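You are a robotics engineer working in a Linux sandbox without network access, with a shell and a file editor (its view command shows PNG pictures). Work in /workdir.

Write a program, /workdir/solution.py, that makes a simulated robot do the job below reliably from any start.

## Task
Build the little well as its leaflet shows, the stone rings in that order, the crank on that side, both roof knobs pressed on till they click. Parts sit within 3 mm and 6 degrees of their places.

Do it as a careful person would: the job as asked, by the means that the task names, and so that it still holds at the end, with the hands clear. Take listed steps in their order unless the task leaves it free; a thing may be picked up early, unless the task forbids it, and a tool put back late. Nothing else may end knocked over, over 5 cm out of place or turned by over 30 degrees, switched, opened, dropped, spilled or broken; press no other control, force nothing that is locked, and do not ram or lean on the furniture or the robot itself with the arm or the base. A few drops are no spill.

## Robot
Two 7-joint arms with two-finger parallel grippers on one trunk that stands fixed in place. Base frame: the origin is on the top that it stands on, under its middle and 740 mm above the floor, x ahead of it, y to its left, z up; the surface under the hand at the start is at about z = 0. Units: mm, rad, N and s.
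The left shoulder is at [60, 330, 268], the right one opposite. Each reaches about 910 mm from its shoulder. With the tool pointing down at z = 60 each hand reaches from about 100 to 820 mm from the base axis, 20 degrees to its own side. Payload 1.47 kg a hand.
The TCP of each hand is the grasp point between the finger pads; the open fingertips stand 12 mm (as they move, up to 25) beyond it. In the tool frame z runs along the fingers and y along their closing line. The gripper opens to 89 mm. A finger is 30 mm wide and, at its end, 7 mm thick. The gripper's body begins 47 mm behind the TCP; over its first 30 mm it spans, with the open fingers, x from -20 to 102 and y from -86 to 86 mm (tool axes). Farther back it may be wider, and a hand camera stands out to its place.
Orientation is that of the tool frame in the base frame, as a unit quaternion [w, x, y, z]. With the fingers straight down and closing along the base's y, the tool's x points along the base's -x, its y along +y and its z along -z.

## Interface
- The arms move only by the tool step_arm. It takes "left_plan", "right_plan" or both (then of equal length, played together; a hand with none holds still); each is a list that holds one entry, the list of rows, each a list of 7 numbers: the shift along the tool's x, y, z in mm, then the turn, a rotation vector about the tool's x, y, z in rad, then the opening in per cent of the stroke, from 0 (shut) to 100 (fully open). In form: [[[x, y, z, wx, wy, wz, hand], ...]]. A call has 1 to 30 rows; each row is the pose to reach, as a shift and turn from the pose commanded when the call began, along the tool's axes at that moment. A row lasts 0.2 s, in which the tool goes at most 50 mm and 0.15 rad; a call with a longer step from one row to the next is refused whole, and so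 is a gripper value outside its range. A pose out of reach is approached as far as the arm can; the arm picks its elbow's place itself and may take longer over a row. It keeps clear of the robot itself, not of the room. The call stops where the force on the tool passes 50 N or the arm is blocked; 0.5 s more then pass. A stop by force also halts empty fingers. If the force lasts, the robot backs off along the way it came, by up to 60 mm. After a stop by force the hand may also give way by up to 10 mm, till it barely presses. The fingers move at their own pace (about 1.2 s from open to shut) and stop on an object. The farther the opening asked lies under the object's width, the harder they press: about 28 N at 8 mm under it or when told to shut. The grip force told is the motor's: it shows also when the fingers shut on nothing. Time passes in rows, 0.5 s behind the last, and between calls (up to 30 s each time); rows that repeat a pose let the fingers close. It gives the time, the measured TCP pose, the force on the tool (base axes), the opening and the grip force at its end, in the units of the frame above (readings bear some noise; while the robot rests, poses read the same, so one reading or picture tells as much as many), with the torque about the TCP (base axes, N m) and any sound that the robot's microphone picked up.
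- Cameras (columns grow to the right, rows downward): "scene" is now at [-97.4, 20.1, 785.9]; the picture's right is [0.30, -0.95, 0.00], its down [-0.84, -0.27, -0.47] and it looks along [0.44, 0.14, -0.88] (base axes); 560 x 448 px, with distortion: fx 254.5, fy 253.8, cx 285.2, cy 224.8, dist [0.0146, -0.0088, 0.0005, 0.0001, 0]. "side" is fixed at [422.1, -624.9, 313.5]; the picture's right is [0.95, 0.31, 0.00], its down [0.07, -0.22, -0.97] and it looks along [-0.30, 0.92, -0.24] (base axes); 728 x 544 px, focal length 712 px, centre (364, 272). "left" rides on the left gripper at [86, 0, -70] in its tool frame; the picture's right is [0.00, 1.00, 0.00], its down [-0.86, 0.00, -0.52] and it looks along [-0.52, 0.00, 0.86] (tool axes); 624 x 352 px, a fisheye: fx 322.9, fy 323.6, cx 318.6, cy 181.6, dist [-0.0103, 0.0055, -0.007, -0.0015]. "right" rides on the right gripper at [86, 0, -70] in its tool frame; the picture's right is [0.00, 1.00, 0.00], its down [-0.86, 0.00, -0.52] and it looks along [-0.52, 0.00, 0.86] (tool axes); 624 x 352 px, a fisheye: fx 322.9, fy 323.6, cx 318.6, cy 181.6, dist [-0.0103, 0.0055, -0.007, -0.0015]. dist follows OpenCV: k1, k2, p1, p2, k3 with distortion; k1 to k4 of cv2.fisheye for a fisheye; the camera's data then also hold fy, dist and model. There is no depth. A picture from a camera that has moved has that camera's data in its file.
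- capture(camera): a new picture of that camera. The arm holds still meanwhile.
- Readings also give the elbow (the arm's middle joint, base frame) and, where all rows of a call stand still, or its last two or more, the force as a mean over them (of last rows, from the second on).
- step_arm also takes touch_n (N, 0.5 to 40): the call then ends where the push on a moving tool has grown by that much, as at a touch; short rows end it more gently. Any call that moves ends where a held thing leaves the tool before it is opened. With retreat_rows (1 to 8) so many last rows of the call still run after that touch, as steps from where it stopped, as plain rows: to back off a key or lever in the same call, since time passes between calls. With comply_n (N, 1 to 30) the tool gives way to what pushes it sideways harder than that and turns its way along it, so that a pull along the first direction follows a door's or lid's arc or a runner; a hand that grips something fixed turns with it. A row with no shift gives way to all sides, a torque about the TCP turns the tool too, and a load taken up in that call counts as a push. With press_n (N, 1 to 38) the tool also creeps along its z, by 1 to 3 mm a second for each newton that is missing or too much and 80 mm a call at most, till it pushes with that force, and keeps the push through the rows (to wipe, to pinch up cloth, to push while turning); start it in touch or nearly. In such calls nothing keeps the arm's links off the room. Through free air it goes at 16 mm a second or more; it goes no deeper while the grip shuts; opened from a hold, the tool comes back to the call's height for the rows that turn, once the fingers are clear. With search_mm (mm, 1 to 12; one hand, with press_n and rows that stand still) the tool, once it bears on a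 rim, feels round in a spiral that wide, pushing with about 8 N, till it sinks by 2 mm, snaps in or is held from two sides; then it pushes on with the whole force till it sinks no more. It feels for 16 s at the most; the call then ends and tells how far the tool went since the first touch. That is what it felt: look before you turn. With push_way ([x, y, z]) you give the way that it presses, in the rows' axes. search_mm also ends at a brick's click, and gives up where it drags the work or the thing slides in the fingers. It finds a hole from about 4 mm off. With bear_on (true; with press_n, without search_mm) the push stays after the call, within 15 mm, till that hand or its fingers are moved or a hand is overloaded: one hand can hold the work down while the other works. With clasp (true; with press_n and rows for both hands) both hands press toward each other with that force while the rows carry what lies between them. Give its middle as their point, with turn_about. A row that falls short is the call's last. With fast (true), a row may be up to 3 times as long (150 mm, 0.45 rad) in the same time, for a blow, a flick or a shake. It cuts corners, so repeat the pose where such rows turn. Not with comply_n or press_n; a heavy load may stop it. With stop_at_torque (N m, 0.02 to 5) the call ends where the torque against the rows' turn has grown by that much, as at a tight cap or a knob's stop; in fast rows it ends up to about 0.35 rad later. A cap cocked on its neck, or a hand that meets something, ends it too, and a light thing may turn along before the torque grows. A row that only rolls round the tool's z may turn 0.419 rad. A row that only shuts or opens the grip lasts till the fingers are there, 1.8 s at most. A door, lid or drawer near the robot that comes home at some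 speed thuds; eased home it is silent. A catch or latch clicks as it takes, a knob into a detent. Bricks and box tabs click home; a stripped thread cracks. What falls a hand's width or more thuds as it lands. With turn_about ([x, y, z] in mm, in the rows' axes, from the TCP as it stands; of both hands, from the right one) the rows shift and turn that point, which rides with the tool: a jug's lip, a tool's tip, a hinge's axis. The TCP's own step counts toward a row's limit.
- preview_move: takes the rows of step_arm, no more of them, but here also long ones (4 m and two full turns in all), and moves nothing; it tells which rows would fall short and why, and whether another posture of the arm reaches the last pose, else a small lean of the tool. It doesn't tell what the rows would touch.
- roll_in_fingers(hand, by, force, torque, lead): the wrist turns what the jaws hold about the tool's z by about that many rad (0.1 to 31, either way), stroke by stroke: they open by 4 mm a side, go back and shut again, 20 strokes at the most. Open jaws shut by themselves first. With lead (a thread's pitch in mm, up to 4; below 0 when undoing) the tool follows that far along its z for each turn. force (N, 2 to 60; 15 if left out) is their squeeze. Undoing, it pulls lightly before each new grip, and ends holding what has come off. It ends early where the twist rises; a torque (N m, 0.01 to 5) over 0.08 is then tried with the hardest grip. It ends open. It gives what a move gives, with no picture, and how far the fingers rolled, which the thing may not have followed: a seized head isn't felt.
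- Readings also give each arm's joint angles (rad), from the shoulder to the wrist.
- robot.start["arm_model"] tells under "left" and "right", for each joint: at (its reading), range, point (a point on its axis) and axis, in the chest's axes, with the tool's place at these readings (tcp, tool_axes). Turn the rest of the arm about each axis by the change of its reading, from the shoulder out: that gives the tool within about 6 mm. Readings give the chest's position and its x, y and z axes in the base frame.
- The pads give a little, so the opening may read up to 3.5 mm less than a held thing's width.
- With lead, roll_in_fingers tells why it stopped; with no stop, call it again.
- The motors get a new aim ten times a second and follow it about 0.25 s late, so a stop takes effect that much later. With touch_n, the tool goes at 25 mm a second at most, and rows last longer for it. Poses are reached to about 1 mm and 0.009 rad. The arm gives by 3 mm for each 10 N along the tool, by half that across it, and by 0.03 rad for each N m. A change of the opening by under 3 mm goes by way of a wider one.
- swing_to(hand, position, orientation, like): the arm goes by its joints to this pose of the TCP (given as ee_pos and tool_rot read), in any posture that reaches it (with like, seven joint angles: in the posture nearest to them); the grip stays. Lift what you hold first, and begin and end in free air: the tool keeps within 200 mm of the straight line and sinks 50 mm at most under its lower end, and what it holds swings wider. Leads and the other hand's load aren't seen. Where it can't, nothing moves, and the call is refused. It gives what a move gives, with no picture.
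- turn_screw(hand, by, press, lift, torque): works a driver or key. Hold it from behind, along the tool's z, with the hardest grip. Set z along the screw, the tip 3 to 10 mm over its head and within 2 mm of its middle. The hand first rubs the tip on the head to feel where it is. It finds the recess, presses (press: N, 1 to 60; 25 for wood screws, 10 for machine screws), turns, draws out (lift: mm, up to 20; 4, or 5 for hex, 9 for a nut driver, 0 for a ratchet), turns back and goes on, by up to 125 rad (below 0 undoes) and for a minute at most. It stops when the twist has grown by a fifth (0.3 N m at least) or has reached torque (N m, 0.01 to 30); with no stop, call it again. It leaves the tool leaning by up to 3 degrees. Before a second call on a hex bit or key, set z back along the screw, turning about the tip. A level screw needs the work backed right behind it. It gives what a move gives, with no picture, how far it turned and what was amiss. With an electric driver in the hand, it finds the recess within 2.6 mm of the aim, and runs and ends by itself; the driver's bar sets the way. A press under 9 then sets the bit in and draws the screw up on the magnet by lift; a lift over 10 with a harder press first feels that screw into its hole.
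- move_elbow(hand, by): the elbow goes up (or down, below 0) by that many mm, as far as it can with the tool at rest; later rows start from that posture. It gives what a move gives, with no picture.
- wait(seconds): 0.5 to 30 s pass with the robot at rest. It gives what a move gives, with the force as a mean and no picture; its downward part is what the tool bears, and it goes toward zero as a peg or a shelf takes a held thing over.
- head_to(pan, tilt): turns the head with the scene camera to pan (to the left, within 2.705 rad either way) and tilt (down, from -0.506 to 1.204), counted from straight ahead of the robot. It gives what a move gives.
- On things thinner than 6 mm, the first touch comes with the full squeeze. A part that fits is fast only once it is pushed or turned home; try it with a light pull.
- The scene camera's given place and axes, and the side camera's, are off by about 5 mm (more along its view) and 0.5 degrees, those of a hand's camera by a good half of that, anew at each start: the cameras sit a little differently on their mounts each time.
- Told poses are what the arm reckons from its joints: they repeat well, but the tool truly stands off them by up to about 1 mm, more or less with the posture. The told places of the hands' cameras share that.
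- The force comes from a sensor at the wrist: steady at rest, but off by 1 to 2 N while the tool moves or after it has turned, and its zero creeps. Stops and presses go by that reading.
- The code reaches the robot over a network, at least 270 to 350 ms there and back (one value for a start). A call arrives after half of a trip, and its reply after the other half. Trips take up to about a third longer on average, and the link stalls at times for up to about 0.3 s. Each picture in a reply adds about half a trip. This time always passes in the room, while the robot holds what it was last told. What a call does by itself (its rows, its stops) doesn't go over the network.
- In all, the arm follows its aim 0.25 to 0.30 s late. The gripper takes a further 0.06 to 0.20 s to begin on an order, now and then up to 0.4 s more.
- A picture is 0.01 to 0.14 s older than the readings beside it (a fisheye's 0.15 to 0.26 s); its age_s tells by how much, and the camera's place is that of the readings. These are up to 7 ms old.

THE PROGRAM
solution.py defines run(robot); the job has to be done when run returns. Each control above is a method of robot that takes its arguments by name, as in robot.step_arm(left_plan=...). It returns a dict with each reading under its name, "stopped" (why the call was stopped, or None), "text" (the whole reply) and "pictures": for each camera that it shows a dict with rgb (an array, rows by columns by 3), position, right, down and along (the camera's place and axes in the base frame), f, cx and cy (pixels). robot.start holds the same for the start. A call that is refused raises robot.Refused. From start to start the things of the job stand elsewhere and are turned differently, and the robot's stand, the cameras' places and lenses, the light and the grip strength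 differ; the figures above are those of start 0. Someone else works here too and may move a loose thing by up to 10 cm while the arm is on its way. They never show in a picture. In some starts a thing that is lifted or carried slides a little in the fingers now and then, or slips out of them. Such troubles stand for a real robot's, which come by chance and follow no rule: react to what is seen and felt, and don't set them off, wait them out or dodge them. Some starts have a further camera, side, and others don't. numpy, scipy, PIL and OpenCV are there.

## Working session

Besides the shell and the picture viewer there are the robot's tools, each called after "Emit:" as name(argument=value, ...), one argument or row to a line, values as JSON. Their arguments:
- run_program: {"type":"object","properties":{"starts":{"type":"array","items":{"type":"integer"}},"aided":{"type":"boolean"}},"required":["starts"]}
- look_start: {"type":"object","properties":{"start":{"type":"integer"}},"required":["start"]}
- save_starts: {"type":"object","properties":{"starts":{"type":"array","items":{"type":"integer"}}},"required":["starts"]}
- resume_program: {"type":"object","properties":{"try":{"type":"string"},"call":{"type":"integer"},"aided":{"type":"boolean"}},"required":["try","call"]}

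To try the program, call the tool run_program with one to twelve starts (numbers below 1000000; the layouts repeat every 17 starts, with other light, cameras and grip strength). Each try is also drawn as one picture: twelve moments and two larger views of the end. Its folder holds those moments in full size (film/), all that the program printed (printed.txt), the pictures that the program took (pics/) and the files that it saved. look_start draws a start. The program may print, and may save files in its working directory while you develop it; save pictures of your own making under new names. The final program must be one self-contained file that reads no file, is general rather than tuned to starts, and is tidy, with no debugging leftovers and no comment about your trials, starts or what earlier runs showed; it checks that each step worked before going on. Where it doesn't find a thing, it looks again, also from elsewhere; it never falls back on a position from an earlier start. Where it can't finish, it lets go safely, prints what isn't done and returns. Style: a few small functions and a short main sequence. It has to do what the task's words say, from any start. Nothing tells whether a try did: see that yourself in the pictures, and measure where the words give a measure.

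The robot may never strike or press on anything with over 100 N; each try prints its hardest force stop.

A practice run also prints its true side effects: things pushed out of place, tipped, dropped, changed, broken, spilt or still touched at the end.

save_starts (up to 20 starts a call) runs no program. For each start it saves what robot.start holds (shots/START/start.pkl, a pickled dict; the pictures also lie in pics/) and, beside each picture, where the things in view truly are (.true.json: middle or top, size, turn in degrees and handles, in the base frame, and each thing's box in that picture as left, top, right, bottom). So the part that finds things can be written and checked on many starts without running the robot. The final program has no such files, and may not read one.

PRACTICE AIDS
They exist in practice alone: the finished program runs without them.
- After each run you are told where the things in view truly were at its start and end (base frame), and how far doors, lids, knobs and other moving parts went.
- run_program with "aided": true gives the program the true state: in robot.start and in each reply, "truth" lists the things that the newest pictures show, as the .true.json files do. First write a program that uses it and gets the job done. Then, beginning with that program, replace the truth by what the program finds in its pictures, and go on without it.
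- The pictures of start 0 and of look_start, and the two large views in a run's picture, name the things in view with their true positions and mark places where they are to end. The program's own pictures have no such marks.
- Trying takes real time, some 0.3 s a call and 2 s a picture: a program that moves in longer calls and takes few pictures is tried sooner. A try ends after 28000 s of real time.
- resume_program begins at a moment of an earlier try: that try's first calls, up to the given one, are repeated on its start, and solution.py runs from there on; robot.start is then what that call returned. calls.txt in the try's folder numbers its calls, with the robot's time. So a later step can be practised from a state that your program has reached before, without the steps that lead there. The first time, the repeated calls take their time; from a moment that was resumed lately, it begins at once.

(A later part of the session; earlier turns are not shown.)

```bash
cd /workdir; cat lg.sh lf.sh resume.sh build.sh; cat dev/log.py dev/drops.py; ls runs | tail -30
```

```text
#!/bin/bash
grep -v "STOP step_arm stopped in row .* (left hand): the force on the tool changed" /workdir/runs/$1*/log.txt | cut -c1-${2:-220}
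#!/bin/bash
# ./lf.sh RUN FROMPATTERN : short log
./lg.sh $1 ${3:-150} | sed -n "/$2/,\$p" | grep -v "truth \(grey\|cream\|red\|gas\)\|^offer\|^base\|^  roof\|^  post\|^refused\|^find .* 0.00 None\|STOP step_arm stopped in row .* held"
#!/bin/bash
# ./resume.sh RUN STEP [CALL] : builds solution.py to go on from that step; prints the call number. With CALL: the step's part is lost at that call
cd /workdir; python3 - "$@" <<'P'
import glob,sys,base64,pickle
f=glob.glob('runs/%s*/state%s.pkl'%tuple(sys.argv[1:3]))[0]; s=pickle.load(open(f,'rb'))
if len(sys.argv)>3: s['calls']=int(sys.argv[3]); s['lost']=int(sys.argv[4]) if len(sys.argv)>4 else 0
open('dev/state.py','w').write('STATE = pickle.loads(base64.b64decode(%r))\n'%base64.b64encode(pickle.dumps(s)))
c=s['calls']; print(f,'call',c, [l for l in open(f.rsplit('/',1)[0]+'/calls.txt') if l.startswith('%d '%c)])
P
./build.sh dev/log.py dev/state.py
#!/bin/bash
cd /workdir; python3 - "$@" <<'P'
import glob,sys
parts=[open(f).read().strip('\n') for f in sorted(glob.glob('src/*.py'))]+[open(f).read() for f in sys.argv[1:]]
open('solution.py','w').write('\n\n\n'.join(parts)+'\n')
P
python3 -c "import solution"
import pickle, time, base64
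np.set_printoptions(precision=2, suppress=True, linewidth=250)
LOG = open('log.txt', 'w') if __name__ != 'solution' else None
RECORD = []
RECFILE = open('record.pks', 'wb') if LOG else None
CALLS = [0]
STATE = None
def log(*a):
    print(*[('%.2f' % x if isinstance(x, float) else x) for x in a], file=LOG, flush=True)
_init = View.__init__
def _look(self):
    reply = self.robot.capture(camera=self.name); picture = reply['pictures'][self.name]; CALLS[0] += 1
    view = View(picture, self)
    view.raw = (picture, {k: x for k, x in self.reply.items() if k not in ('pictures', 'truth')} | {'truth': reply.get('truth')}, self.mount_error)
    try:
        truth = reply.get('truth') or []
        truth = truth['things'] if isinstance(truth, dict) else truth
        for t in truth if self.part else ():
            pose = self.pose @ self.held
            mine = moved(pose, {'post': (0, -6, 78.5), 'windlass': (11.7, 6, 6), 'beam': (0, 0, 5), 'roof': (0, 0, 18.5), 'knob': (0, 0, 9), 'pail': (0, 0, 16.5)}.get(self.part.name, (0, 0, 6)))
            if self.part.name.split()[-1] == t['name'].split()[-1] and norm(np.array(t['centre']) - mine) < 11.5:
                log('    truth-mine in tool', (np.array(t['centre']) - mine) @ self.pose[:3, :3], 'yaw', t['yaw'] - heading(pose) if self.part.kind.period else '', 'tilt', t['tilt'])
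    except Exception as e:
        log('truth?', repr(e))
    ALL.append(view.raw); pickle.dump(ALL.pop(), ALLFILE); ALLFILE.flush()
    return view
Arm.look = _look
EXAMFILE = open('exam.pks', 'wb') if LOG else None
ALL = []; ALLFILE = open('all.pks', 'wb') if LOG else None
def DEV(tag, arm, *a):
    if tag == 'step':
        room, steps = a; k = 12 - len(steps)
        NOW[:] = k, steps[0][0]
        log('== STEP', k, steps[0][0], 'clock', arm.reply['clock'], 'cpu', time.process_time(), 'call', CALLS[0])
        pickle.dump(dict(k=k, calls=CALLS[0], start={x: y for x, y in START[0].items() if x not in ('pictures', 'truth')} | {'pictures': {n: {x: y for x, y in p.items() if x != 'rgb'} for n, p in START[0]['pictures'].items()}},
                         mount=arm.mount_error, aim=arm.aim, grip=arm.grip, wall=room.wall, clutter=room.clutter, idle=[tuple(s) for s in room.idle_arm], steps=[(n, tuple(p)) for n, p in steps],
                         poses=[t.pose for t in (room.base, room.leaflet, room.block)], parts=[(t.name, t.pose, t in room.base.riders, t in room.block.riders) for t in room.parts]), open(f'state{k}.pkl', 'wb'))
        return
    if tag in ('lifted', 'brought'):
        if (NOW[0], tag) in DROPS and arm.part and arm.part.name == NOW[1]: _drop(arm, tag)
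        return
    if tag == 'examined':
        thing, views, found, fits = a
        log('examined', len(views), 'views', sorted([(round(f.score, 2), int(tilt(f.pose))) for f in fits], reverse=True)[:8])
        pickle.dump((tag, thing.name, [v.raw for v in views], (found.pose, thing.haunts, [tuple(s) for s in arm.room.things([thing])])), EXAMFILE); EXAMFILE.flush()
        return
    if tag == 'gripped':
        a = (a[0], arm.look(), a[0].pose)
    RECORD.append((tag, a[0].name, a[1].raw, a[2:]))
    pickle.dump(RECORD.pop(), RECFILE); RECFILE.flush()
START = []
_ainit = Arm.__init__
def _anew(self, robot, name, room):
    now = robot.start
    if STATE: robot.start = STATE['start']
    START.append(robot.start)
    _ainit(self, robot, name, room)
    robot.start = self.reply = now
Arm.__init__ = _anew
def RESUME(arm, room):
    if not STATE: return []
    s = STATE; CALLS[0] = s['calls']
    arm.mount_error, arm.aim, arm.grip = s['mount'], s['aim'], s['grip']
    room.wall, room.wall_strength, room.clutter, room.idle_arm = s['wall'], 9, s['clutter'], [Solid(*x) for x in s['idle']]
    room.base.pose, room.leaflet.pose, room.block.pose = s['poses']
    room.parts = [Thing(n, p) for n, p, *_ in s['parts']]
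    room.base.riders, room.block.riders = ([t for t, x in zip(room.parts, s['parts']) if x[k]] for k in (2, 3))
    if 'lost' in s:
        part = [t for t in room.loose if t.name == s['steps'][0][0]][s['lost']]
        if part in room.block.riders: room.block.riders.remove(part)
        part.haunts, part.pose, arm.aim, arm.grip = [part.pose, room.base.pose @ s['steps'][0][1][0]], None, arm.pose, 0
    arm.step([arm.aim])
    return [(n, Place(*p)) for n, p in s['steps']]
_call = Arm.call
def _logged(self, control, aim, **arguments):
    CALLS[0] += 1
    try:
        return _call(self, control, aim, **arguments)
    finally:
        for line in self.reply['text'].split('\n'):
            if any(w in line for w in ('leant', 'click', 'thud', 'sound', 'heard')): log('  TEXT', line[:200])
        stop = self.reply['stopped']
        if stop and 'changed by as much as was asked' not in stop: log('  STOP', control, stop[:160], 'opening', self.opening)
Arm.call = _logged
NOW, DROPS = [None, None], []
def _drop(arm, tag):
    DROPS.remove((NOW[0], tag)); log('INDUCED DROP', arm.part.name, tag, spot(arm.pose))
    part, held = arm.part, arm.held
    arm.carry(None, None); arm.set_grip(part.kind.pinch.width + 5); arm.carry(part, held); arm.set_grip(0)
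_swing = Arm.swing
def _swing_drop(self, start, goal):
    if (NOW[0], 'mid') in DROPS and self.part and self.part.name == NOW[1]:
        DROPS.remove((NOW[0], 'mid')); u = np.random.default_rng(NOW[0] + CALLS[0]).uniform(0.1, 0.7)
        mid = start + (goal - start) * u
        _swing(self, start, mid); log('INDUCED DROP', self.part.name, 'mid', spot(self.pose))
        far = norm(spot(self.tools(goal)) - spot(self.tools(mid))); n = int(max(far / 30, np.abs(goal - mid).max() / 0.06)) + 2
        poses = self.tools(np.linspace(mid, goal, n + 1)[1:6]); part, held = self.part, self.held
        self.carry(None, None); self.grip = part.kind.pinch.width + 5
        try: self.step(poses)
        except Trouble as e: log('drop?', e)
        _swing(self, self.joints, goal); self.carry(part, held); self.set_grip(0)
    _swing(self, start, goal)
Arm.swing = _swing_drop
_find = find
def find(arm, room, thing, around):
    _find(arm, room, thing, around)
    if thing.haunts:
        for t in (room.views[-1].raw[1].get('truth') or []):
            if t['name'].split()[-1] == thing.name.split()[-1]: log('    truth', t['name'], np.array(t['centre']), t['yaw'], t['tilt'])
_run = run
def run(robot):
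    dice = np.random.default_rng(int(robot.start['pictures']['scene']['rgb'].sum()))
    weights = np.array([1, 0.5, 0.5, 1, 3, 2, 2, 2, 2, 2, 2, 2])
    for k in dice.choice(12, 3, replace=False, p=weights / weights.sum()):
        DROPS.append((int(k), str(dice.choice(['lifted', 'lifted', 'mid', 'mid', 'brought']))))
    log('DROPS', sorted(DROPS))
    _run(robot)
023_start63
023_start64
023_start65
023_start66
023_start67
024_start57
025_start68
025_start69
025_start70
025_start71
025_start72
025_start73
025_start75
025_start76
025_start77
025_start78
025_start80
025_start83
026_start134
026_start85
026_start86
026_start87
026_start89
026_start90
026_start92
026_start94
026_start96
026_start97
026_start98
026_start99
```

```bash
cd /workdir; ./lg.sh 026_start92 170 | grep -v "^offer\|^base\|^  roof\|^  post" | sed -n '/STEP 5/,$p' | head -90
```

```text
== STEP 5 post clock 310.00 cpu 91.52 call 146
hold post cost 6.54 ready True lean 0.00 [ -0.     0.   116.92]
look post 0.47 [-1.08  1.22 -0.06] other 0.47 [206.59 270.79   0.     0.     0.     0.81]
between 0.46 of 0.43 0.63 [0.53 0.15 0.74] hold [  0.    -0.   179.19]
shut 12.10 spin -0.00
INDUCED DROP post lifted [236.4 271.5 188.2]
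TROUBLE the post slipped out of the fingers 334.20 [236.5 271.4 187.9]
find post [False] 0 0.00 None
hunch post 1 0.34 [ 237.32  270.62    5.04    1.89   -0.9  -179.26]
above 0.42 [ 233.35  268.36    5.32   -3.12   -2.23 -177.22]
examined 4 views [(np.float64(0.34), 0), (np.float64(0.13), 6), (np.float64(0.12), 5), (np.float64(0.06), 97), (np.float64(0.05), 87)]
find post [True] 1 0.34 [ 236.73  270.45    4.47   -0.01   -0.06 -176.13]
    truth well post [177. 277.  84.] -179.00 0
    truth well post [237. 278.  84.] -179.00 0
hold post cost 16.92 ready True lean 24.00 [ -0.    -1.2  120.87]
look post 0.51 [ 0.38 -1.26 -3.93] other 0.53 [ 235.89  273.72    5.71   -0.41    2.77 -179.87]
between 0.59 of 0.55 0.73 [0.02 1.43 2.66] hold [-18.79 -18.79 -88.51]
shut 12.10 spin 0.00
    truth-mine in tool [-0.89  0.   -0.14] yaw 0.45 tilt 0
hold firm 0.71 [-1.9   0.59  0.04] slid 0.70 [-1.54  1.34 -0.38] 
insert [0. 0.] short 1.13 of 18 foot [0.63 0.14]
check 0.57 1.75 [-0.62  0.56  1.   -0.02 -0.31 -1.17]
== STEP 6 post clock 421.10 cpu 121.17 call 200
hold post cost 24.27 ready True lean 16.00 [  1.92   0.   120.09]
look post 0.49 [-0.38  0.05  0.77] other 0.26 [ 206.48  270.76    0.     -0.     -0.   -179.2 ]
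between 0.62 of 0.51 0.75 [0.72 0.11 0.5 ] hold [ 24.83  -0.34 176.7 ]
shut 12.10 spin -0.00
INDUCED DROP post lifted [174.2 269.7 190.5]
TROUBLE the post slipped out of the fingers 440.80 [174.2 269.8 190.5]
find post [False] 0 0.00 None
hunch post 1 0.50 [168.17 261.75  32.01 -77.47 -77.1   62.33]
above 0.47 [168.44 261.68  32.12 -77.49 -76.99  62.23]
examined 3 views [(np.float64(0.37), 100), (np.float64(0.37), 99), (np.float64(0.3), 76), (np.float64(0.1), 0), (np.float64(0.09), 0)]
find post [True] 1 0.37 [172.42 261.63  30.16 -75.72 -76.54  62.57]
    truth well post [ 91. 263.  23.] 89.00 100
    truth well post [250.  98.  93.] -90.00 0
drag post [ -0. -30.   0.] [145.46 260.65  59.29] 24.00
TROUBLE a move fell short 502.60 [147.2 229.9  54.5]
hunch post 0 0.45 [169.16 261.17  31.1  -75.11 -78.16  60.2 ]
above 0.37 [173.77 241.61   6.   -73.94 -61.46  61.46]
examined 3 views [(np.float64(0.33), 90), (np.float64(0.32), 90), (np.float64(0.28), 88), (np.float64(0.06), 0), (np.float64(0.04), 0)]
find post [True] 0 0.33 [173.63 241.62   7.21 -73.16 -63.09  59.56]
    truth well post [ 95. 251.   6.] -109.00 90
    truth well post [250.  98.  93.] -90.00 0
drag post [-15.   -25.98   0.  ] [122.18 242.62  40.51] 42.00
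TROUBLE a move fell short 559.40 [107.5 215.8  33.3]
hunch post 0 0.53 [173.63 240.86   8.67  -7.63 -91.86 -10.06]
above 0.56 [173.34 241.68   8.25  -9.12 -91.27  -7.34]
examined 3 views [(np.float64(0.48), 90), (np.float64(0.31), 90), (np.float64(0.29), 90), (np.float64(0.07), 0), (np.float64(0.05), 0)]
find post [True] 0 0.48 [173.63 241.27   7.61  -8.69 -90.47  -7.97]
    truth well post [ 96. 251.   6.] -107.00 90
    truth well post [250.  98.  93.] -90.00 0
drag post [-15.   -25.98   0.  ] [144.14 235.66  41.27] 42.00
TROUBLE a move fell short 621.10 [129.1 209.7  29.6]
hunch post 0 0.51 [173.85 240.94   8.37  -8.17 -91.44  -9.38]
above 0.48 [177.1  241.49   5.08  -9.1  -87.95  -7.24]
examined 3 views [(np.float64(0.5), 90), (np.float64(0.34), 90), (np.float64(0.3), 89), (np.float64(0.07), 0), (np.float64(0.06), 0)]
find post [True] 0 0.50 [173.69 242.04   6.44  -9.39 -90.15  -6.93]
    truth well post [ 96. 251.   6.] -107.00 90
    truth well post [250.  98.  93.] -90.00 0
drag post [-15.   -25.98   0.  ] [122.2  242.85  39.94] 42.00
TROUBLE a move fell short 673.80 [107.7 216.7  33.2]
hunch post 0 0.53 [173.79 241.44   8.24  -7.82 -91.8   -9.53]
above 0.56 [172.74 241.86   8.53 -10.35 -91.03  -6.63]
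examined 3 views [(np.float64(0.51), 90), (np.float64(0.34), 90), (np.float64(0.32), 90), (np.float64(0.13), 0), (np.float64(0.11), 0)]
find post [True] 0 0.51 [173.25 241.93   6.64  -9.25 -90.26  -7.45]
    truth well post [ 95. 251.   6.] -107.00 90
    truth well post [250.  98.  93.] -90.00 0
drag post [-15.   -25.98   0.  ] [143.77 236.35  40.38] 42.00
TROUBLE a move fell short 728.80 [129.  209.9  30.7]
hunch post 0 0.50 [173.42 241.21   7.62  -9.09 -91.09  -8.45]
above 0.56 [173.14 243.48   8.6   -9.62 -91.26  -6.68]
examined 3 views [(np.float64(0.5), 90), (np.float64(0.23), 89), (np.float64(0.2), 81), (np.float64(0.11), 0), (np.float64(0.07), 0)]
find post [True] 0 0.50 [173.27 243.19   6.44  -8.81 -90.19  -7.35]
    truth well post [ 95. 252.   6.] -107.00 90
    truth well post [250.  98.  93.] -90.00 0
drag post [-15.   -25.98   0.  ] [121.76 243.9   39.98] 42.00
TROUBLE a move fell short 777.90 [107.4 217.3  33.3]
hunch post 0 0.50 [173.44 242.1    8.44  -7.98 -91.47  -9.19]
above 0.56 [172.94 242.48   8.3  -10.13 -90.85  -6.77]
examined 3 views [(np.float64(0.51), 90), (np.float64(0.36), 90), (np.float64(0.33), 89), (np.float64(0.08), 0), (np.float64(0.07), 0)]
find post [True] 0 0.51 [173.07 242.74   6.45  -9.5  -89.92  -7.22]
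    truth well post [ 95. 252.   6.] -107.00 90
    truth well post [250.  98.  93.] -90.00 0
drag post [-15.   -25.98   0.  ] [143.59 237.16  40.35] 42.00
TROUBLE a move fell short 866.80 [128.7 210.3  31.5]
hunch post 0 0.51 [173.27 241.8    7.87  -9.06 -91.28  -8.97]
above 0.53 [172.72 242.9    7.75 -10.9  -90.95  -5.59]
examined 3 views [(np.float64(0.5), 90), (np.float64(0.31), 90), (np.float64(0.22), 89), (np.float64(0.1), 0), (np.float64(0.08), 0)]
find post [True] 0 0.50 [172.87 243.18   6.13  -9.04 -89.97  -7.03]
```

```bash
cd /workdir; cat runs/026_start97/printed.txt; ./lf.sh 026_start97 "STEP 5" 170 | sed -n '1,/STEP 7/p' | head -130
```

```text
Trying anew: the grey ring has turned in the fingers
Trying anew: the post didn't go in
Trying anew: touched something on the way to the post
Trying anew: touched something on the way to the post
Trying anew: touched something on the way to the post
Trying anew: touched something on the way to the post
Trying anew: the post didn't go in
Trying anew: the windlass slipped out of the fingers
Trying anew: the beam slipped out of the fingers
== STEP 5 post clock 428.40 cpu 127.84 call 194
hold post cost 2.51 ready True lean 0.00 [  0.     0.   116.92]
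look post 0.57 [ 0.84  1.45 -0.04] other 0.57 [264.53 -18.55   0.     0.     0.   120.02]
hold post cost 0.72 ready True lean 0.00 [ -0.    -0.   116.92]
look post 0.41 [-0.13  0.21  2.47] other 0.57 [264.86 -18.32   0.     0.     0.   120.28]
hunch post 0 0.57 [264.86 -18.32   0.     0.     0.   120.28]
above 0.51 [ 264.96  -18.28    0.     -0.     -0.   -149.17]
examined 4 views [(np.float64(0.35), 0), (np.float64(0.24), 0), (np.float64(0.22), 0), (np.float64(0.02), 90), (np.float64(0.01), 90)]
find post [True] 0 0.35 [ 265.07  -18.34    0.     -0.     -0.   -149.46]
    truth well post [271. -16.  79.] 120.00 0
    truth well post [307. 393.  84.] -167.00 0
hold post cost 1.89 ready True lean 0.00 [ -0.     0.   116.92]
look post 0.44 [-0.55  0.09  1.31] other 0.44 [265.29 -18.88   0.     0.     0.   121.8 ]
between 0.69 of 0.57 0.72 [ 1.2  -0.15 -0.61] hold [  -0.      0.   -121.86]
shut 12.00 spin -0.00
    truth-mine in tool [ 2.16 -0.96 -0.65] yaw 0.92 tilt 0
hold firm 0.67 [ 2.03 -0.86  0.55] slid 0.68 [ 2.25 -6.24  0.16] 
insert [0. 0.] short -0.49 of 18 foot [ 0.42 -0.69]
check 0.49 1.76 [-0.05  0.49  0.22  0.05 -0.32  0.81]
== STEP 6 post clock 564.20 cpu 185.51 call 240
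hold post cost 2.85 ready True lean 0.00 [ -0.     0.   116.92]
look post 0.41 [ 0.07  0.03 -0.29] other 0.41 [278.73 381.55   0.     0.     0.    12.97]
between 0.57 of 0.45 0.65 [0.57 0.15 0.24] hold [  0.    -0.   167.03]
shut 12.00 spin -0.00
INDUCED DROP post brought [305.7 252.3 190.4]
hold firm 0.33 [ 0.64 -0.2   0.97] slid 0.40 [-1.28 -4.29  3.31] 
insert [0. 0.] short 59.94 of 18 foot [0.43 0.24]
hold firm 0.34 [ 0.69 -0.18  0.64] slid 0.42 [-1.65 -4.1   2.91] 
insert [0. 0.] short 58.60 of 18 foot [ 0.58 -0.52]
hold firm 0.30 [0.93 0.37 0.64] slid 0.40 [-2.01 -3.11  4.02] SLID
insert [0.9 0. ] short 61.67 of 18 foot [ 0.28 -0.54]
hold firm 0.33 [ 2.38 -0.26  0.87] slid 0.37 [0.02 3.35 1.51] 
insert [-0.9  0. ] short 61.16 of 18 foot [0.44 1.03]
hold firm 0.26 [1.86 0.11 0.35] slid 0.29 [-0.36  2.88  2.68] 
insert [0.  0.9] short 60.98 of 18 foot [-1.38 -0.08]
hold firm 0.29 [ 1.02 -0.07  0.82] slid 0.41 [ -1.96  -5.19 -28.13] SLID
TROUBLE the post didn't go in 623.00 [306.  250.1 202.4]
hold firm 0.42 [ 0.14 -0.7  -0.01] slid 0.55 [-0.17 -2.   -8.98] 
set down post [366.02 -39.66   0.  ] tilt 0.00 5.72
hold post cost 2.39 ready True lean 0.00 [ -0.     0.   116.92]
look post 0.10 [ 2.49  0.67 26.66] other 0.25 [ 405.27 -109.33    6.    -87.99  -22.23   22.23]
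hunch post 0 0.25 [ 405.27 -109.33    6.    -87.99  -22.23   22.23]
above 0.24 [396.01 -94.17   6.   -88.24 -20.85  20.85]
examined 4 views [(np.float64(0.21), 90), (np.float64(0.21), 90), (np.float64(0.16), 90), (np.float64(0.05), 0), (np.float64(0.05), 0)]
find post [True] 0 0.21 [398.89 -97.91   6.   -88.   -22.21  22.21]
    truth well post [300. 148.  93.] -90.00 0
    truth well post [374. -38.   6.] -134.00 90
hold post cost 80.26 ready False lean 32.00 [ 0.   21.73 72.23]
look post 0.34 [0.2 0.  0. ] other 0.19 [ 401.24 -103.      6.    -88.06  -21.86   21.86]
  TEXT the left wrist leant on something, up to 54 N
  STOP step_arm stopped in row 13 (left hand): the arm was blocked (hand on something outside); the commanded pose is now the measured one opening 26.00
TROUBLE touched something on the way to the post 707.10 [364.7 -39.2  49.2]
  TEXT the left wrist leant on something, up to 16 N
hunch post 0 0.35 [ 399.17  -98.96    3.98   27.93 -110.51 -112.19]
above 0.31 [ 399.    -98.01    5.51   28.21 -111.11 -111.71]
examined 4 views [(np.float64(0.35), 89), (np.float64(0.23), 90), (np.float64(0.18), 90), (np.float64(0.04), 0), (np.float64(0.04), 0)]
find post [True] 0 0.35 [ 398.39  -96.6     6.     31.74 -111.67 -113.39]
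    truth well post [300. 148.  93.] -89.00 0
    truth well post [374. -38.   6.] -134.00 90
hold post cost 79.85 ready False lean 31.96 [ 0.   21.72 72.24]
look post 0.33 [ 0.32  0.02 -0.  ] other 0.34 [ 398.74  -98.18    3.2    27.83 -109.66 -112.8 ]
  TEXT the left forearm leant on something, up to 54 N
  STOP step_arm stopped in row 15 (left hand): the arm was blocked (forearm on something outside); the commanded pose is now the measured one opening 26.00
TROUBLE touched something on the way to the post 777.00 [364.7 -34.2  46.7]
hunch post 0 0.35 [ 399.09  -98.27    3.77   31.69 -110.52 -114.71]
above 0.31 [ 399.77  -99.21    5.48   27.12 -110.73 -110.89]
examined 4 views [(np.float64(0.36), 89), (np.float64(0.22), 90), (np.float64(0.18), 90), (np.float64(0.05), 0), (np.float64(0.05), 0)]
find post [True] 0 0.36 [ 400.48  -99.97    5.99   30.84 -111.45 -112.59]
    truth well post [300. 148.  93.] -90.00 0
    truth well post [374. -38.   6.] -144.00 90
hold post cost 79.85 ready False lean 31.99 [ 0.   21.73 72.23]
look post 0.36 [ 0.09  0.   -0.  ] other 0.37 [ 399.35  -98.22    4.92   28.3  -110.56 -111.75]
  TEXT the left forearm leant on something, up to 82 N
  STOP step_arm stopped in row 14 (left hand): the arm was blocked (forearm on something outside); the commanded pose is now the measured one opening 26.00
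TROUBLE touched something on the way to the post 913.10 [367.  -37.4  46.8]
hunch post 0 0.37 [ 399.35  -98.22    4.92   28.3  -110.56 -111.75]
above 0.30 [ 400.65 -101.92    5.92   27.46 -111.23 -110.4 ]
examined 4 views [(np.float64(0.36), 89), (np.float64(0.22), 90), (np.float64(0.18), 90), (np.float64(0.04), 0), (np.float64(0.04), 0)]
find post [True] 0 0.36 [ 400.32 -100.23    5.69   31.7  -111.29 -112.93]
    truth well post [300. 148.  93.] -90.00 0
    truth well post [373. -38.   6.] -144.00 90
hold post cost 127.74 ready False lean 55.91 [ 0.   24.84 62.69]
look post 0.34 [-0.31 -0.01  0.  ] other 0.38 [ 398.83  -97.16    2.05   32.14 -110.43 -114.57]
  TEXT the left forearm leant on something, up to 52 N
  STOP step_arm stopped in row 15 (left hand): the arm was blocked (forearm on something outside); the commanded pose is now the measured one opening 26.00
TROUBLE touched something on the way to the post 1106.50 [377.7 -53.2  41.8]
  TEXT the left forearm leant on something, up to 9 N
hunch post 0 0.41 [ 401.7  -102.29    3.62   32.32 -111.83 -113.11]
above 0.39 [ 405.4  -109.04    6.55   30.61 -112.09 -111.14]
examined 4 views [(np.float64(0.45), 89), (np.float64(0.28), 90), (np.float64(0.22), 90), (np.float64(0.05), 0), (np.float64(0.05), 0)]
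find post [True] 0 0.45 [ 405.47 -109.3     5.77   31.85 -111.33 -112.85]
    truth well post [300. 148.  93.] -89.00 0
    truth well post [373. -38.   6.] -144.00 90
hold post cost 31.46 ready True lean 31.98 [-21.72   0.   116.23]
look post 0.34 [-0.    0.05  0.  ] other 0.33 [ 404.2  -107.66    8.74   30.7  -113.71 -109.62]
between 0.52 of 0.54 0.77 [-0.02  0.32 -0.  ] hold [  60.75   31.94 -105.77]
shut 12.00 spin 0.00
    truth-mine in tool [ 1.4  -0.46  1.67] yaw -0.13 tilt 0
hold firm 0.54 [-1.12 -0.51  0.55] slid 0.58 [-0.39  4.2   3.68] 
insert [0. 0.] short 21.00 of 18 foot [-0.55  0.37]
    truth-mine in tool [2.07 0.54 1.18] yaw -0.02 tilt 1
    truth-mine in tool [ 3.77 -0.36 -3.49] yaw -0.14 tilt 1
hold firm 0.54 [1.31 0.03 1.58] slid 0.54 [ 1.17 -0.87  9.05] 
insert [0. 0.] short 17.62 of 18 foot [0.7  0.33]
    truth-mine in tool [ 1.92 -0.3  -2.9 ] yaw 0.27 tilt 2
    truth-mine in tool [ 1.97 -0.36 -2.38] yaw 0.25 tilt 2
hold firm 0.57 [ 0.51 -0.34  0.29] slid 0.57 [ 0.97 -0.56  0.04] 
insert [0.9 0. ] short 16.88 of 18 foot [-0.18 -0.7 ]
    truth-mine in tool [ 1.03  0.46 -1.8 ] yaw 0.83 tilt 3
    truth-mine in tool [ 1.6   0.33 -2.79] yaw 0.78 tilt 3
hold firm 0.57 [-0.45  0.2   0.8 ] slid 0.58 [ 1.46 -2.7  -0.35] 
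insert [-0.9  0. ] short 16.96 of 18 foot [0.61 0.74]
    truth-mine in tool [ 1.09 -0.12 -2.12] yaw -0.25 tilt 3
    truth-mine in tool [ 1.3  -0.33 -1.29] yaw 0.75 tilt 3
hold firm 0.57 [ 0.23 -0.06  0.93] slid 0.57 [-0.27  0.57  1.41] 
insert [0.  0.9] short 17.03 of 18 foot [-0.97 -0.33]
    truth-mine in tool [ 0.87  0.58 -1.6 ] yaw -0.06 tilt 4
    truth-mine in tool [ 0.56 -0.08 -1.79] yaw -0.09 tilt 4
hold firm 0.56 [ 0.12 -0.07 -0.38] slid 0.57 [ 1.5  -2.09 -1.26] 
insert [ 0.  -0.9] short 16.57 of 18 foot [1.4 0.5]
    truth-mine in tool [ 0.76  0.18 -2.2 ] yaw 0.07 tilt 4
    truth-mine in tool [ 0.73 -0.03 -1.57] yaw 0.07 tilt 4
hold firm 0.54 [-0.31 -0.07  1.57] slid 0.58 [-0.37 -0.14 -0.26] 
insert [1.8 0. ] short 16.76 of 18 foot [-0.74 -0.11]
    truth-mine in tool [ 0.69 -0.2  -1.95] yaw 0.26 tilt 6
    truth-mine in tool [ 0.07 -0.04 -0.94] yaw 0.18 tilt 5
hold firm 0.55 [-0.18  0.31 -1.39] slid 0.58 [ 1.2  -1.52 -4.41] 
insert [-1.8  0. ] short 17.11 of 18 foot [ 0.65 -0.49]
    truth-mine in tool [ 0.81 -0.23 -1.48] yaw 0.62 tilt 5
    truth-mine in tool [ 0.99 -0.43 -2.18] yaw 0.72 tilt 5
```

```bash
cd /workdir; ls runs/026_start97 runs/026_start97/film; cat dev/summ.txt | cut -c1-400 | head -20; cat dev/rec.py
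```

```text
runs/026_start97:
all.pks
calls.txt
exam.pks
film
film.png
log.txt
pics
printed.txt
record.pks
solution.py
state0.pkl
state1.pkl
state10.pkl
state11.pkl
state2.pkl
state3.pkl
state4.pkl
state5.pkl
state6.pkl
state7.pkl
state8.pkl
state9.pkl

runs/026_start97/film:
00_0s.png
01_48s.png
02_146s.png
03_204s.png
04_327s.png
05_469s.png
06_731s.png
07_1069s.png
08_1358s.png
09_1596s.png
10_1978s.png
11_2253s.png
== 0 ['scene', 'right', 'left', 'side'] [364.7, 285.1, 322.7] [448.1, -116.6, 264.2] [0.309, 1.086] [-0.2, 0.0, 268.0] [-97.4  20.1 785.9] [60.0, 330.0, 0.0] [0.0, 0.0, 1.0, 0.0] [0.0, 0.0, 1.0, 0.0]
   burner cap         [406.0, -235.0, 7.0]   [58.0, 58.0, 14.0]     yaw     90 tilt   0 
   burner crown       [406.0, -325.0, 11.0]  [57.0, 57.0, 22.0]     yaw    -20 tilt   0 
   cream stone ring   [78.0, 188.0, 6.0]     [52.0, 52.0, 12.0]     yaw   -173 tilt   0 
   grey stone ring    [67.0, 102.0, 6.0]     [52.0, 52.0, 12.0]     yaw   -135 tilt   0 
   grey stone ring    [373.0, -25.0, 6.0]    [52.0, 52.0, 12.0]     yaw    173 tilt   0 
   post block         [226.0, 303.0, 12.0]   [36.0, 100.0, 23.0]    yaw     88 tilt   0 
   red stone ring     [233.0, -111.0, 6.0]   [56.0, 56.0, 12.0]     yaw    171 tilt   0 
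   roof knob          [114.0, -41.0, 9.0]    [15.0, 15.0, 18.0]     yaw    174 tilt   0 
   roof knob          [392.0, 129.0, 9.0]    [15.0, 15.0, 18.0]     yaw    166 tilt   0 
   tie beam           [433.0, 152.0, 5.0]    [128.0, 16.0, 10.0]    yaw     91 tilt   0 
   toy pail           [178.0, -6.0, 17.0]    [24.0, 20.0, 33.0]     yaw   -168 tilt   0 
   well leaflet       [574.0, 79.0, 133.0]   [420.0, 193.0, 265.0]  yaw    -93 tilt   0 
   well post          [196.0, 310.0, 84.0]   [12.0, 24.0, 157.0]    yaw    178 tilt   0 
   well post          [256.0, 308.0, 84.0]   [12.0, 24.0, 157.0]    yaw    178 tilt   0 
   well roof          [274.0, 395.0, 18.0]   [140.0, 83.0, 37.0]    yaw    168 tilt   0 
   windlass           [357.0, 243.0, 6.0]    [142.0, 16.0, 28.0]    yaw   -116 tilt  75 
== 1 ['scene', 'right', 'left', 'side'] [68.3, 730.6, 325.5] [390.8, 33.0, 285.2] None [0.1, 0.1, 268.0] [ 467.8 -155.   819.1] [60.0, 330.0, 0.0] [0.0, -0.001, 1.0, 0.001] [0.001, 0.0, 1.0, 0.0]
   burner crown       [456.0, 125.0, 11.0]   [57.0, 57.0, 22.0]     yaw    -20 tilt   0 
   cream stone ring   [81.0, 432.0, 6.0]     [52.0, 52.0, 12.0]     yaw     -8 tilt   0 
import sys; sys.path.insert(0,'/workdir/dev')
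from data import *
def items(d):
    if os.path.exists(d+'/record.pkl'): return pickle.load(open(d+'/record.pkl','rb'))
    f=open(d+'/record.pks','rb'); out=[]
    while f.peek(1): out.append(pickle.load(f))
    return out
def record(run,only=None):
    d=glob.glob('/workdir/runs/%s*'%run)[0]; s=int(d.split('start')[-1])%17
    arm=Arm(FakeRobot(start(s)),'left',None); out=[]
    for tag,name,(pic,rd,me),extra in items(d):
        if only and name not in only: continue
        a=Arm.__new__(Arm); a.__dict__.update(arm.__dict__); a.reply=rd; a.mount_error=me
        v=View(pic,a); v.tag,v.name,v.extra,v.pic=tag,name,extra,pic; out.append(v)
    return out
def zoom(v,centre,half=(80,60),sc=4,solids=(),screens=(),cols=((0,0,255),(0,255,0),(255,0,0))):
    im=bright(v.pic['rgb'][...,::-1].copy()) if hasattr(v,'pic') else bgr(v)
    im=cv2.resize(im,None,fx=sc,fy=sc,interpolation=cv2.INTER_CUBIC)
    for S_,c in zip(solids,cols): draw(im,v,S_,c,sc,screens)
    u,w=(v.project(np.array(centre,float))*sc).astype(int); hx,hy=half[0]*sc,half[1]*sc
    im=cv2.copyMakeBorder(im,hy*3,hy*3,hx*3,hx*3,cv2.BORDER_CONSTANT)
    return im[w+2*hy:w+4*hy,u+2*hx:u+4*hx][::-1,::-1].copy()
def tile(ims,cols=3,f='/workdir/dev/m.png'):
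    h=max(i.shape[0] for i in ims); w=max(i.shape[1] for i in ims); rows=(len(ims)+cols-1)//cols
    out=np.zeros((rows*h,cols*w,3),np.uint8)
    for k,i in enumerate(ims): out[k//cols*h:k//cols*h+i.shape[0],k%cols*w:k%cols*w+i.shape[1]]=i
    cv2.imwrite(f,out)
def every(run):
    d=glob.glob('/workdir/runs/%s*'%run)[0]; s=int(d.split('start')[-1])%17
    room=Room(); arm=Arm(FakeRobot(start(s)),'left',room); out=[]; f=open(d+'/all.pks','rb')
    while f.peek(1):
        pic,rd,me=pickle.load(f)
        a=Arm.__new__(Arm); a.__dict__.update(arm.__dict__); a.reply=rd; a.mount_error=me
        v=View(pic,a); v.pic=pic; v.truth=rd.get('truth'); out.append(v)
    return out
def state(run,k):
    d=glob.glob('/workdir/runs/%s*'%run)[0]; s=pickle.load(open(d+'/state%d.pkl'%k,'rb'))
    room=Room(); arm=Arm(FakeRobot(s['start']),'left',room)
    arm.mount_error, arm.aim, arm.grip = s['mount'], s['aim'], s['grip']
    room.wall, room.wall_strength, room.clutter, room.idle_arm = s['wall'], 9, s['clutter'], [Solid(*x) for x in s['idle']]
    room.base.pose, room.leaflet.pose, room.block.pose = s['poses']
    room.parts = [Thing(n, p) for n, p, *_ in s['parts']]
    room.base.riders, room.block.riders = ([t for t, x in zip(room.parts, s['parts']) if x[k]] for k in (2, 3))
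    return arm,room,[(n, Place(*p)) for n, p in s['steps']]
class Lazy:
    """views of a run, made on demand"""
    def __init__(s,run):
        d=glob.glob('/workdir/runs/%s*'%run)[0]; n=int(d.split('start')[-1])%17
        s.arm=Arm(FakeRobot(start(n)),'left',Room()); s.f=open(d+'/all.pks','rb'); s.at=[]; s.rd=[]
        while s.f.peek(1):
            s.at.append(s.f.tell()); s.rd.append(pickle.load(s.f)[1])
    def __len__(s): return len(s.at)
    def __getitem__(s,k):
        s.f.seek(s.at[k]); pic,rd,me=pickle.load(s.f)
        a=Arm.__new__(Arm); a.__dict__.update(s.arm.__dict__); a.reply=rd; a.mount_error=me
        v=View(pic,a); v.pic=pic; v.truth=rd.get('truth'); return v
```

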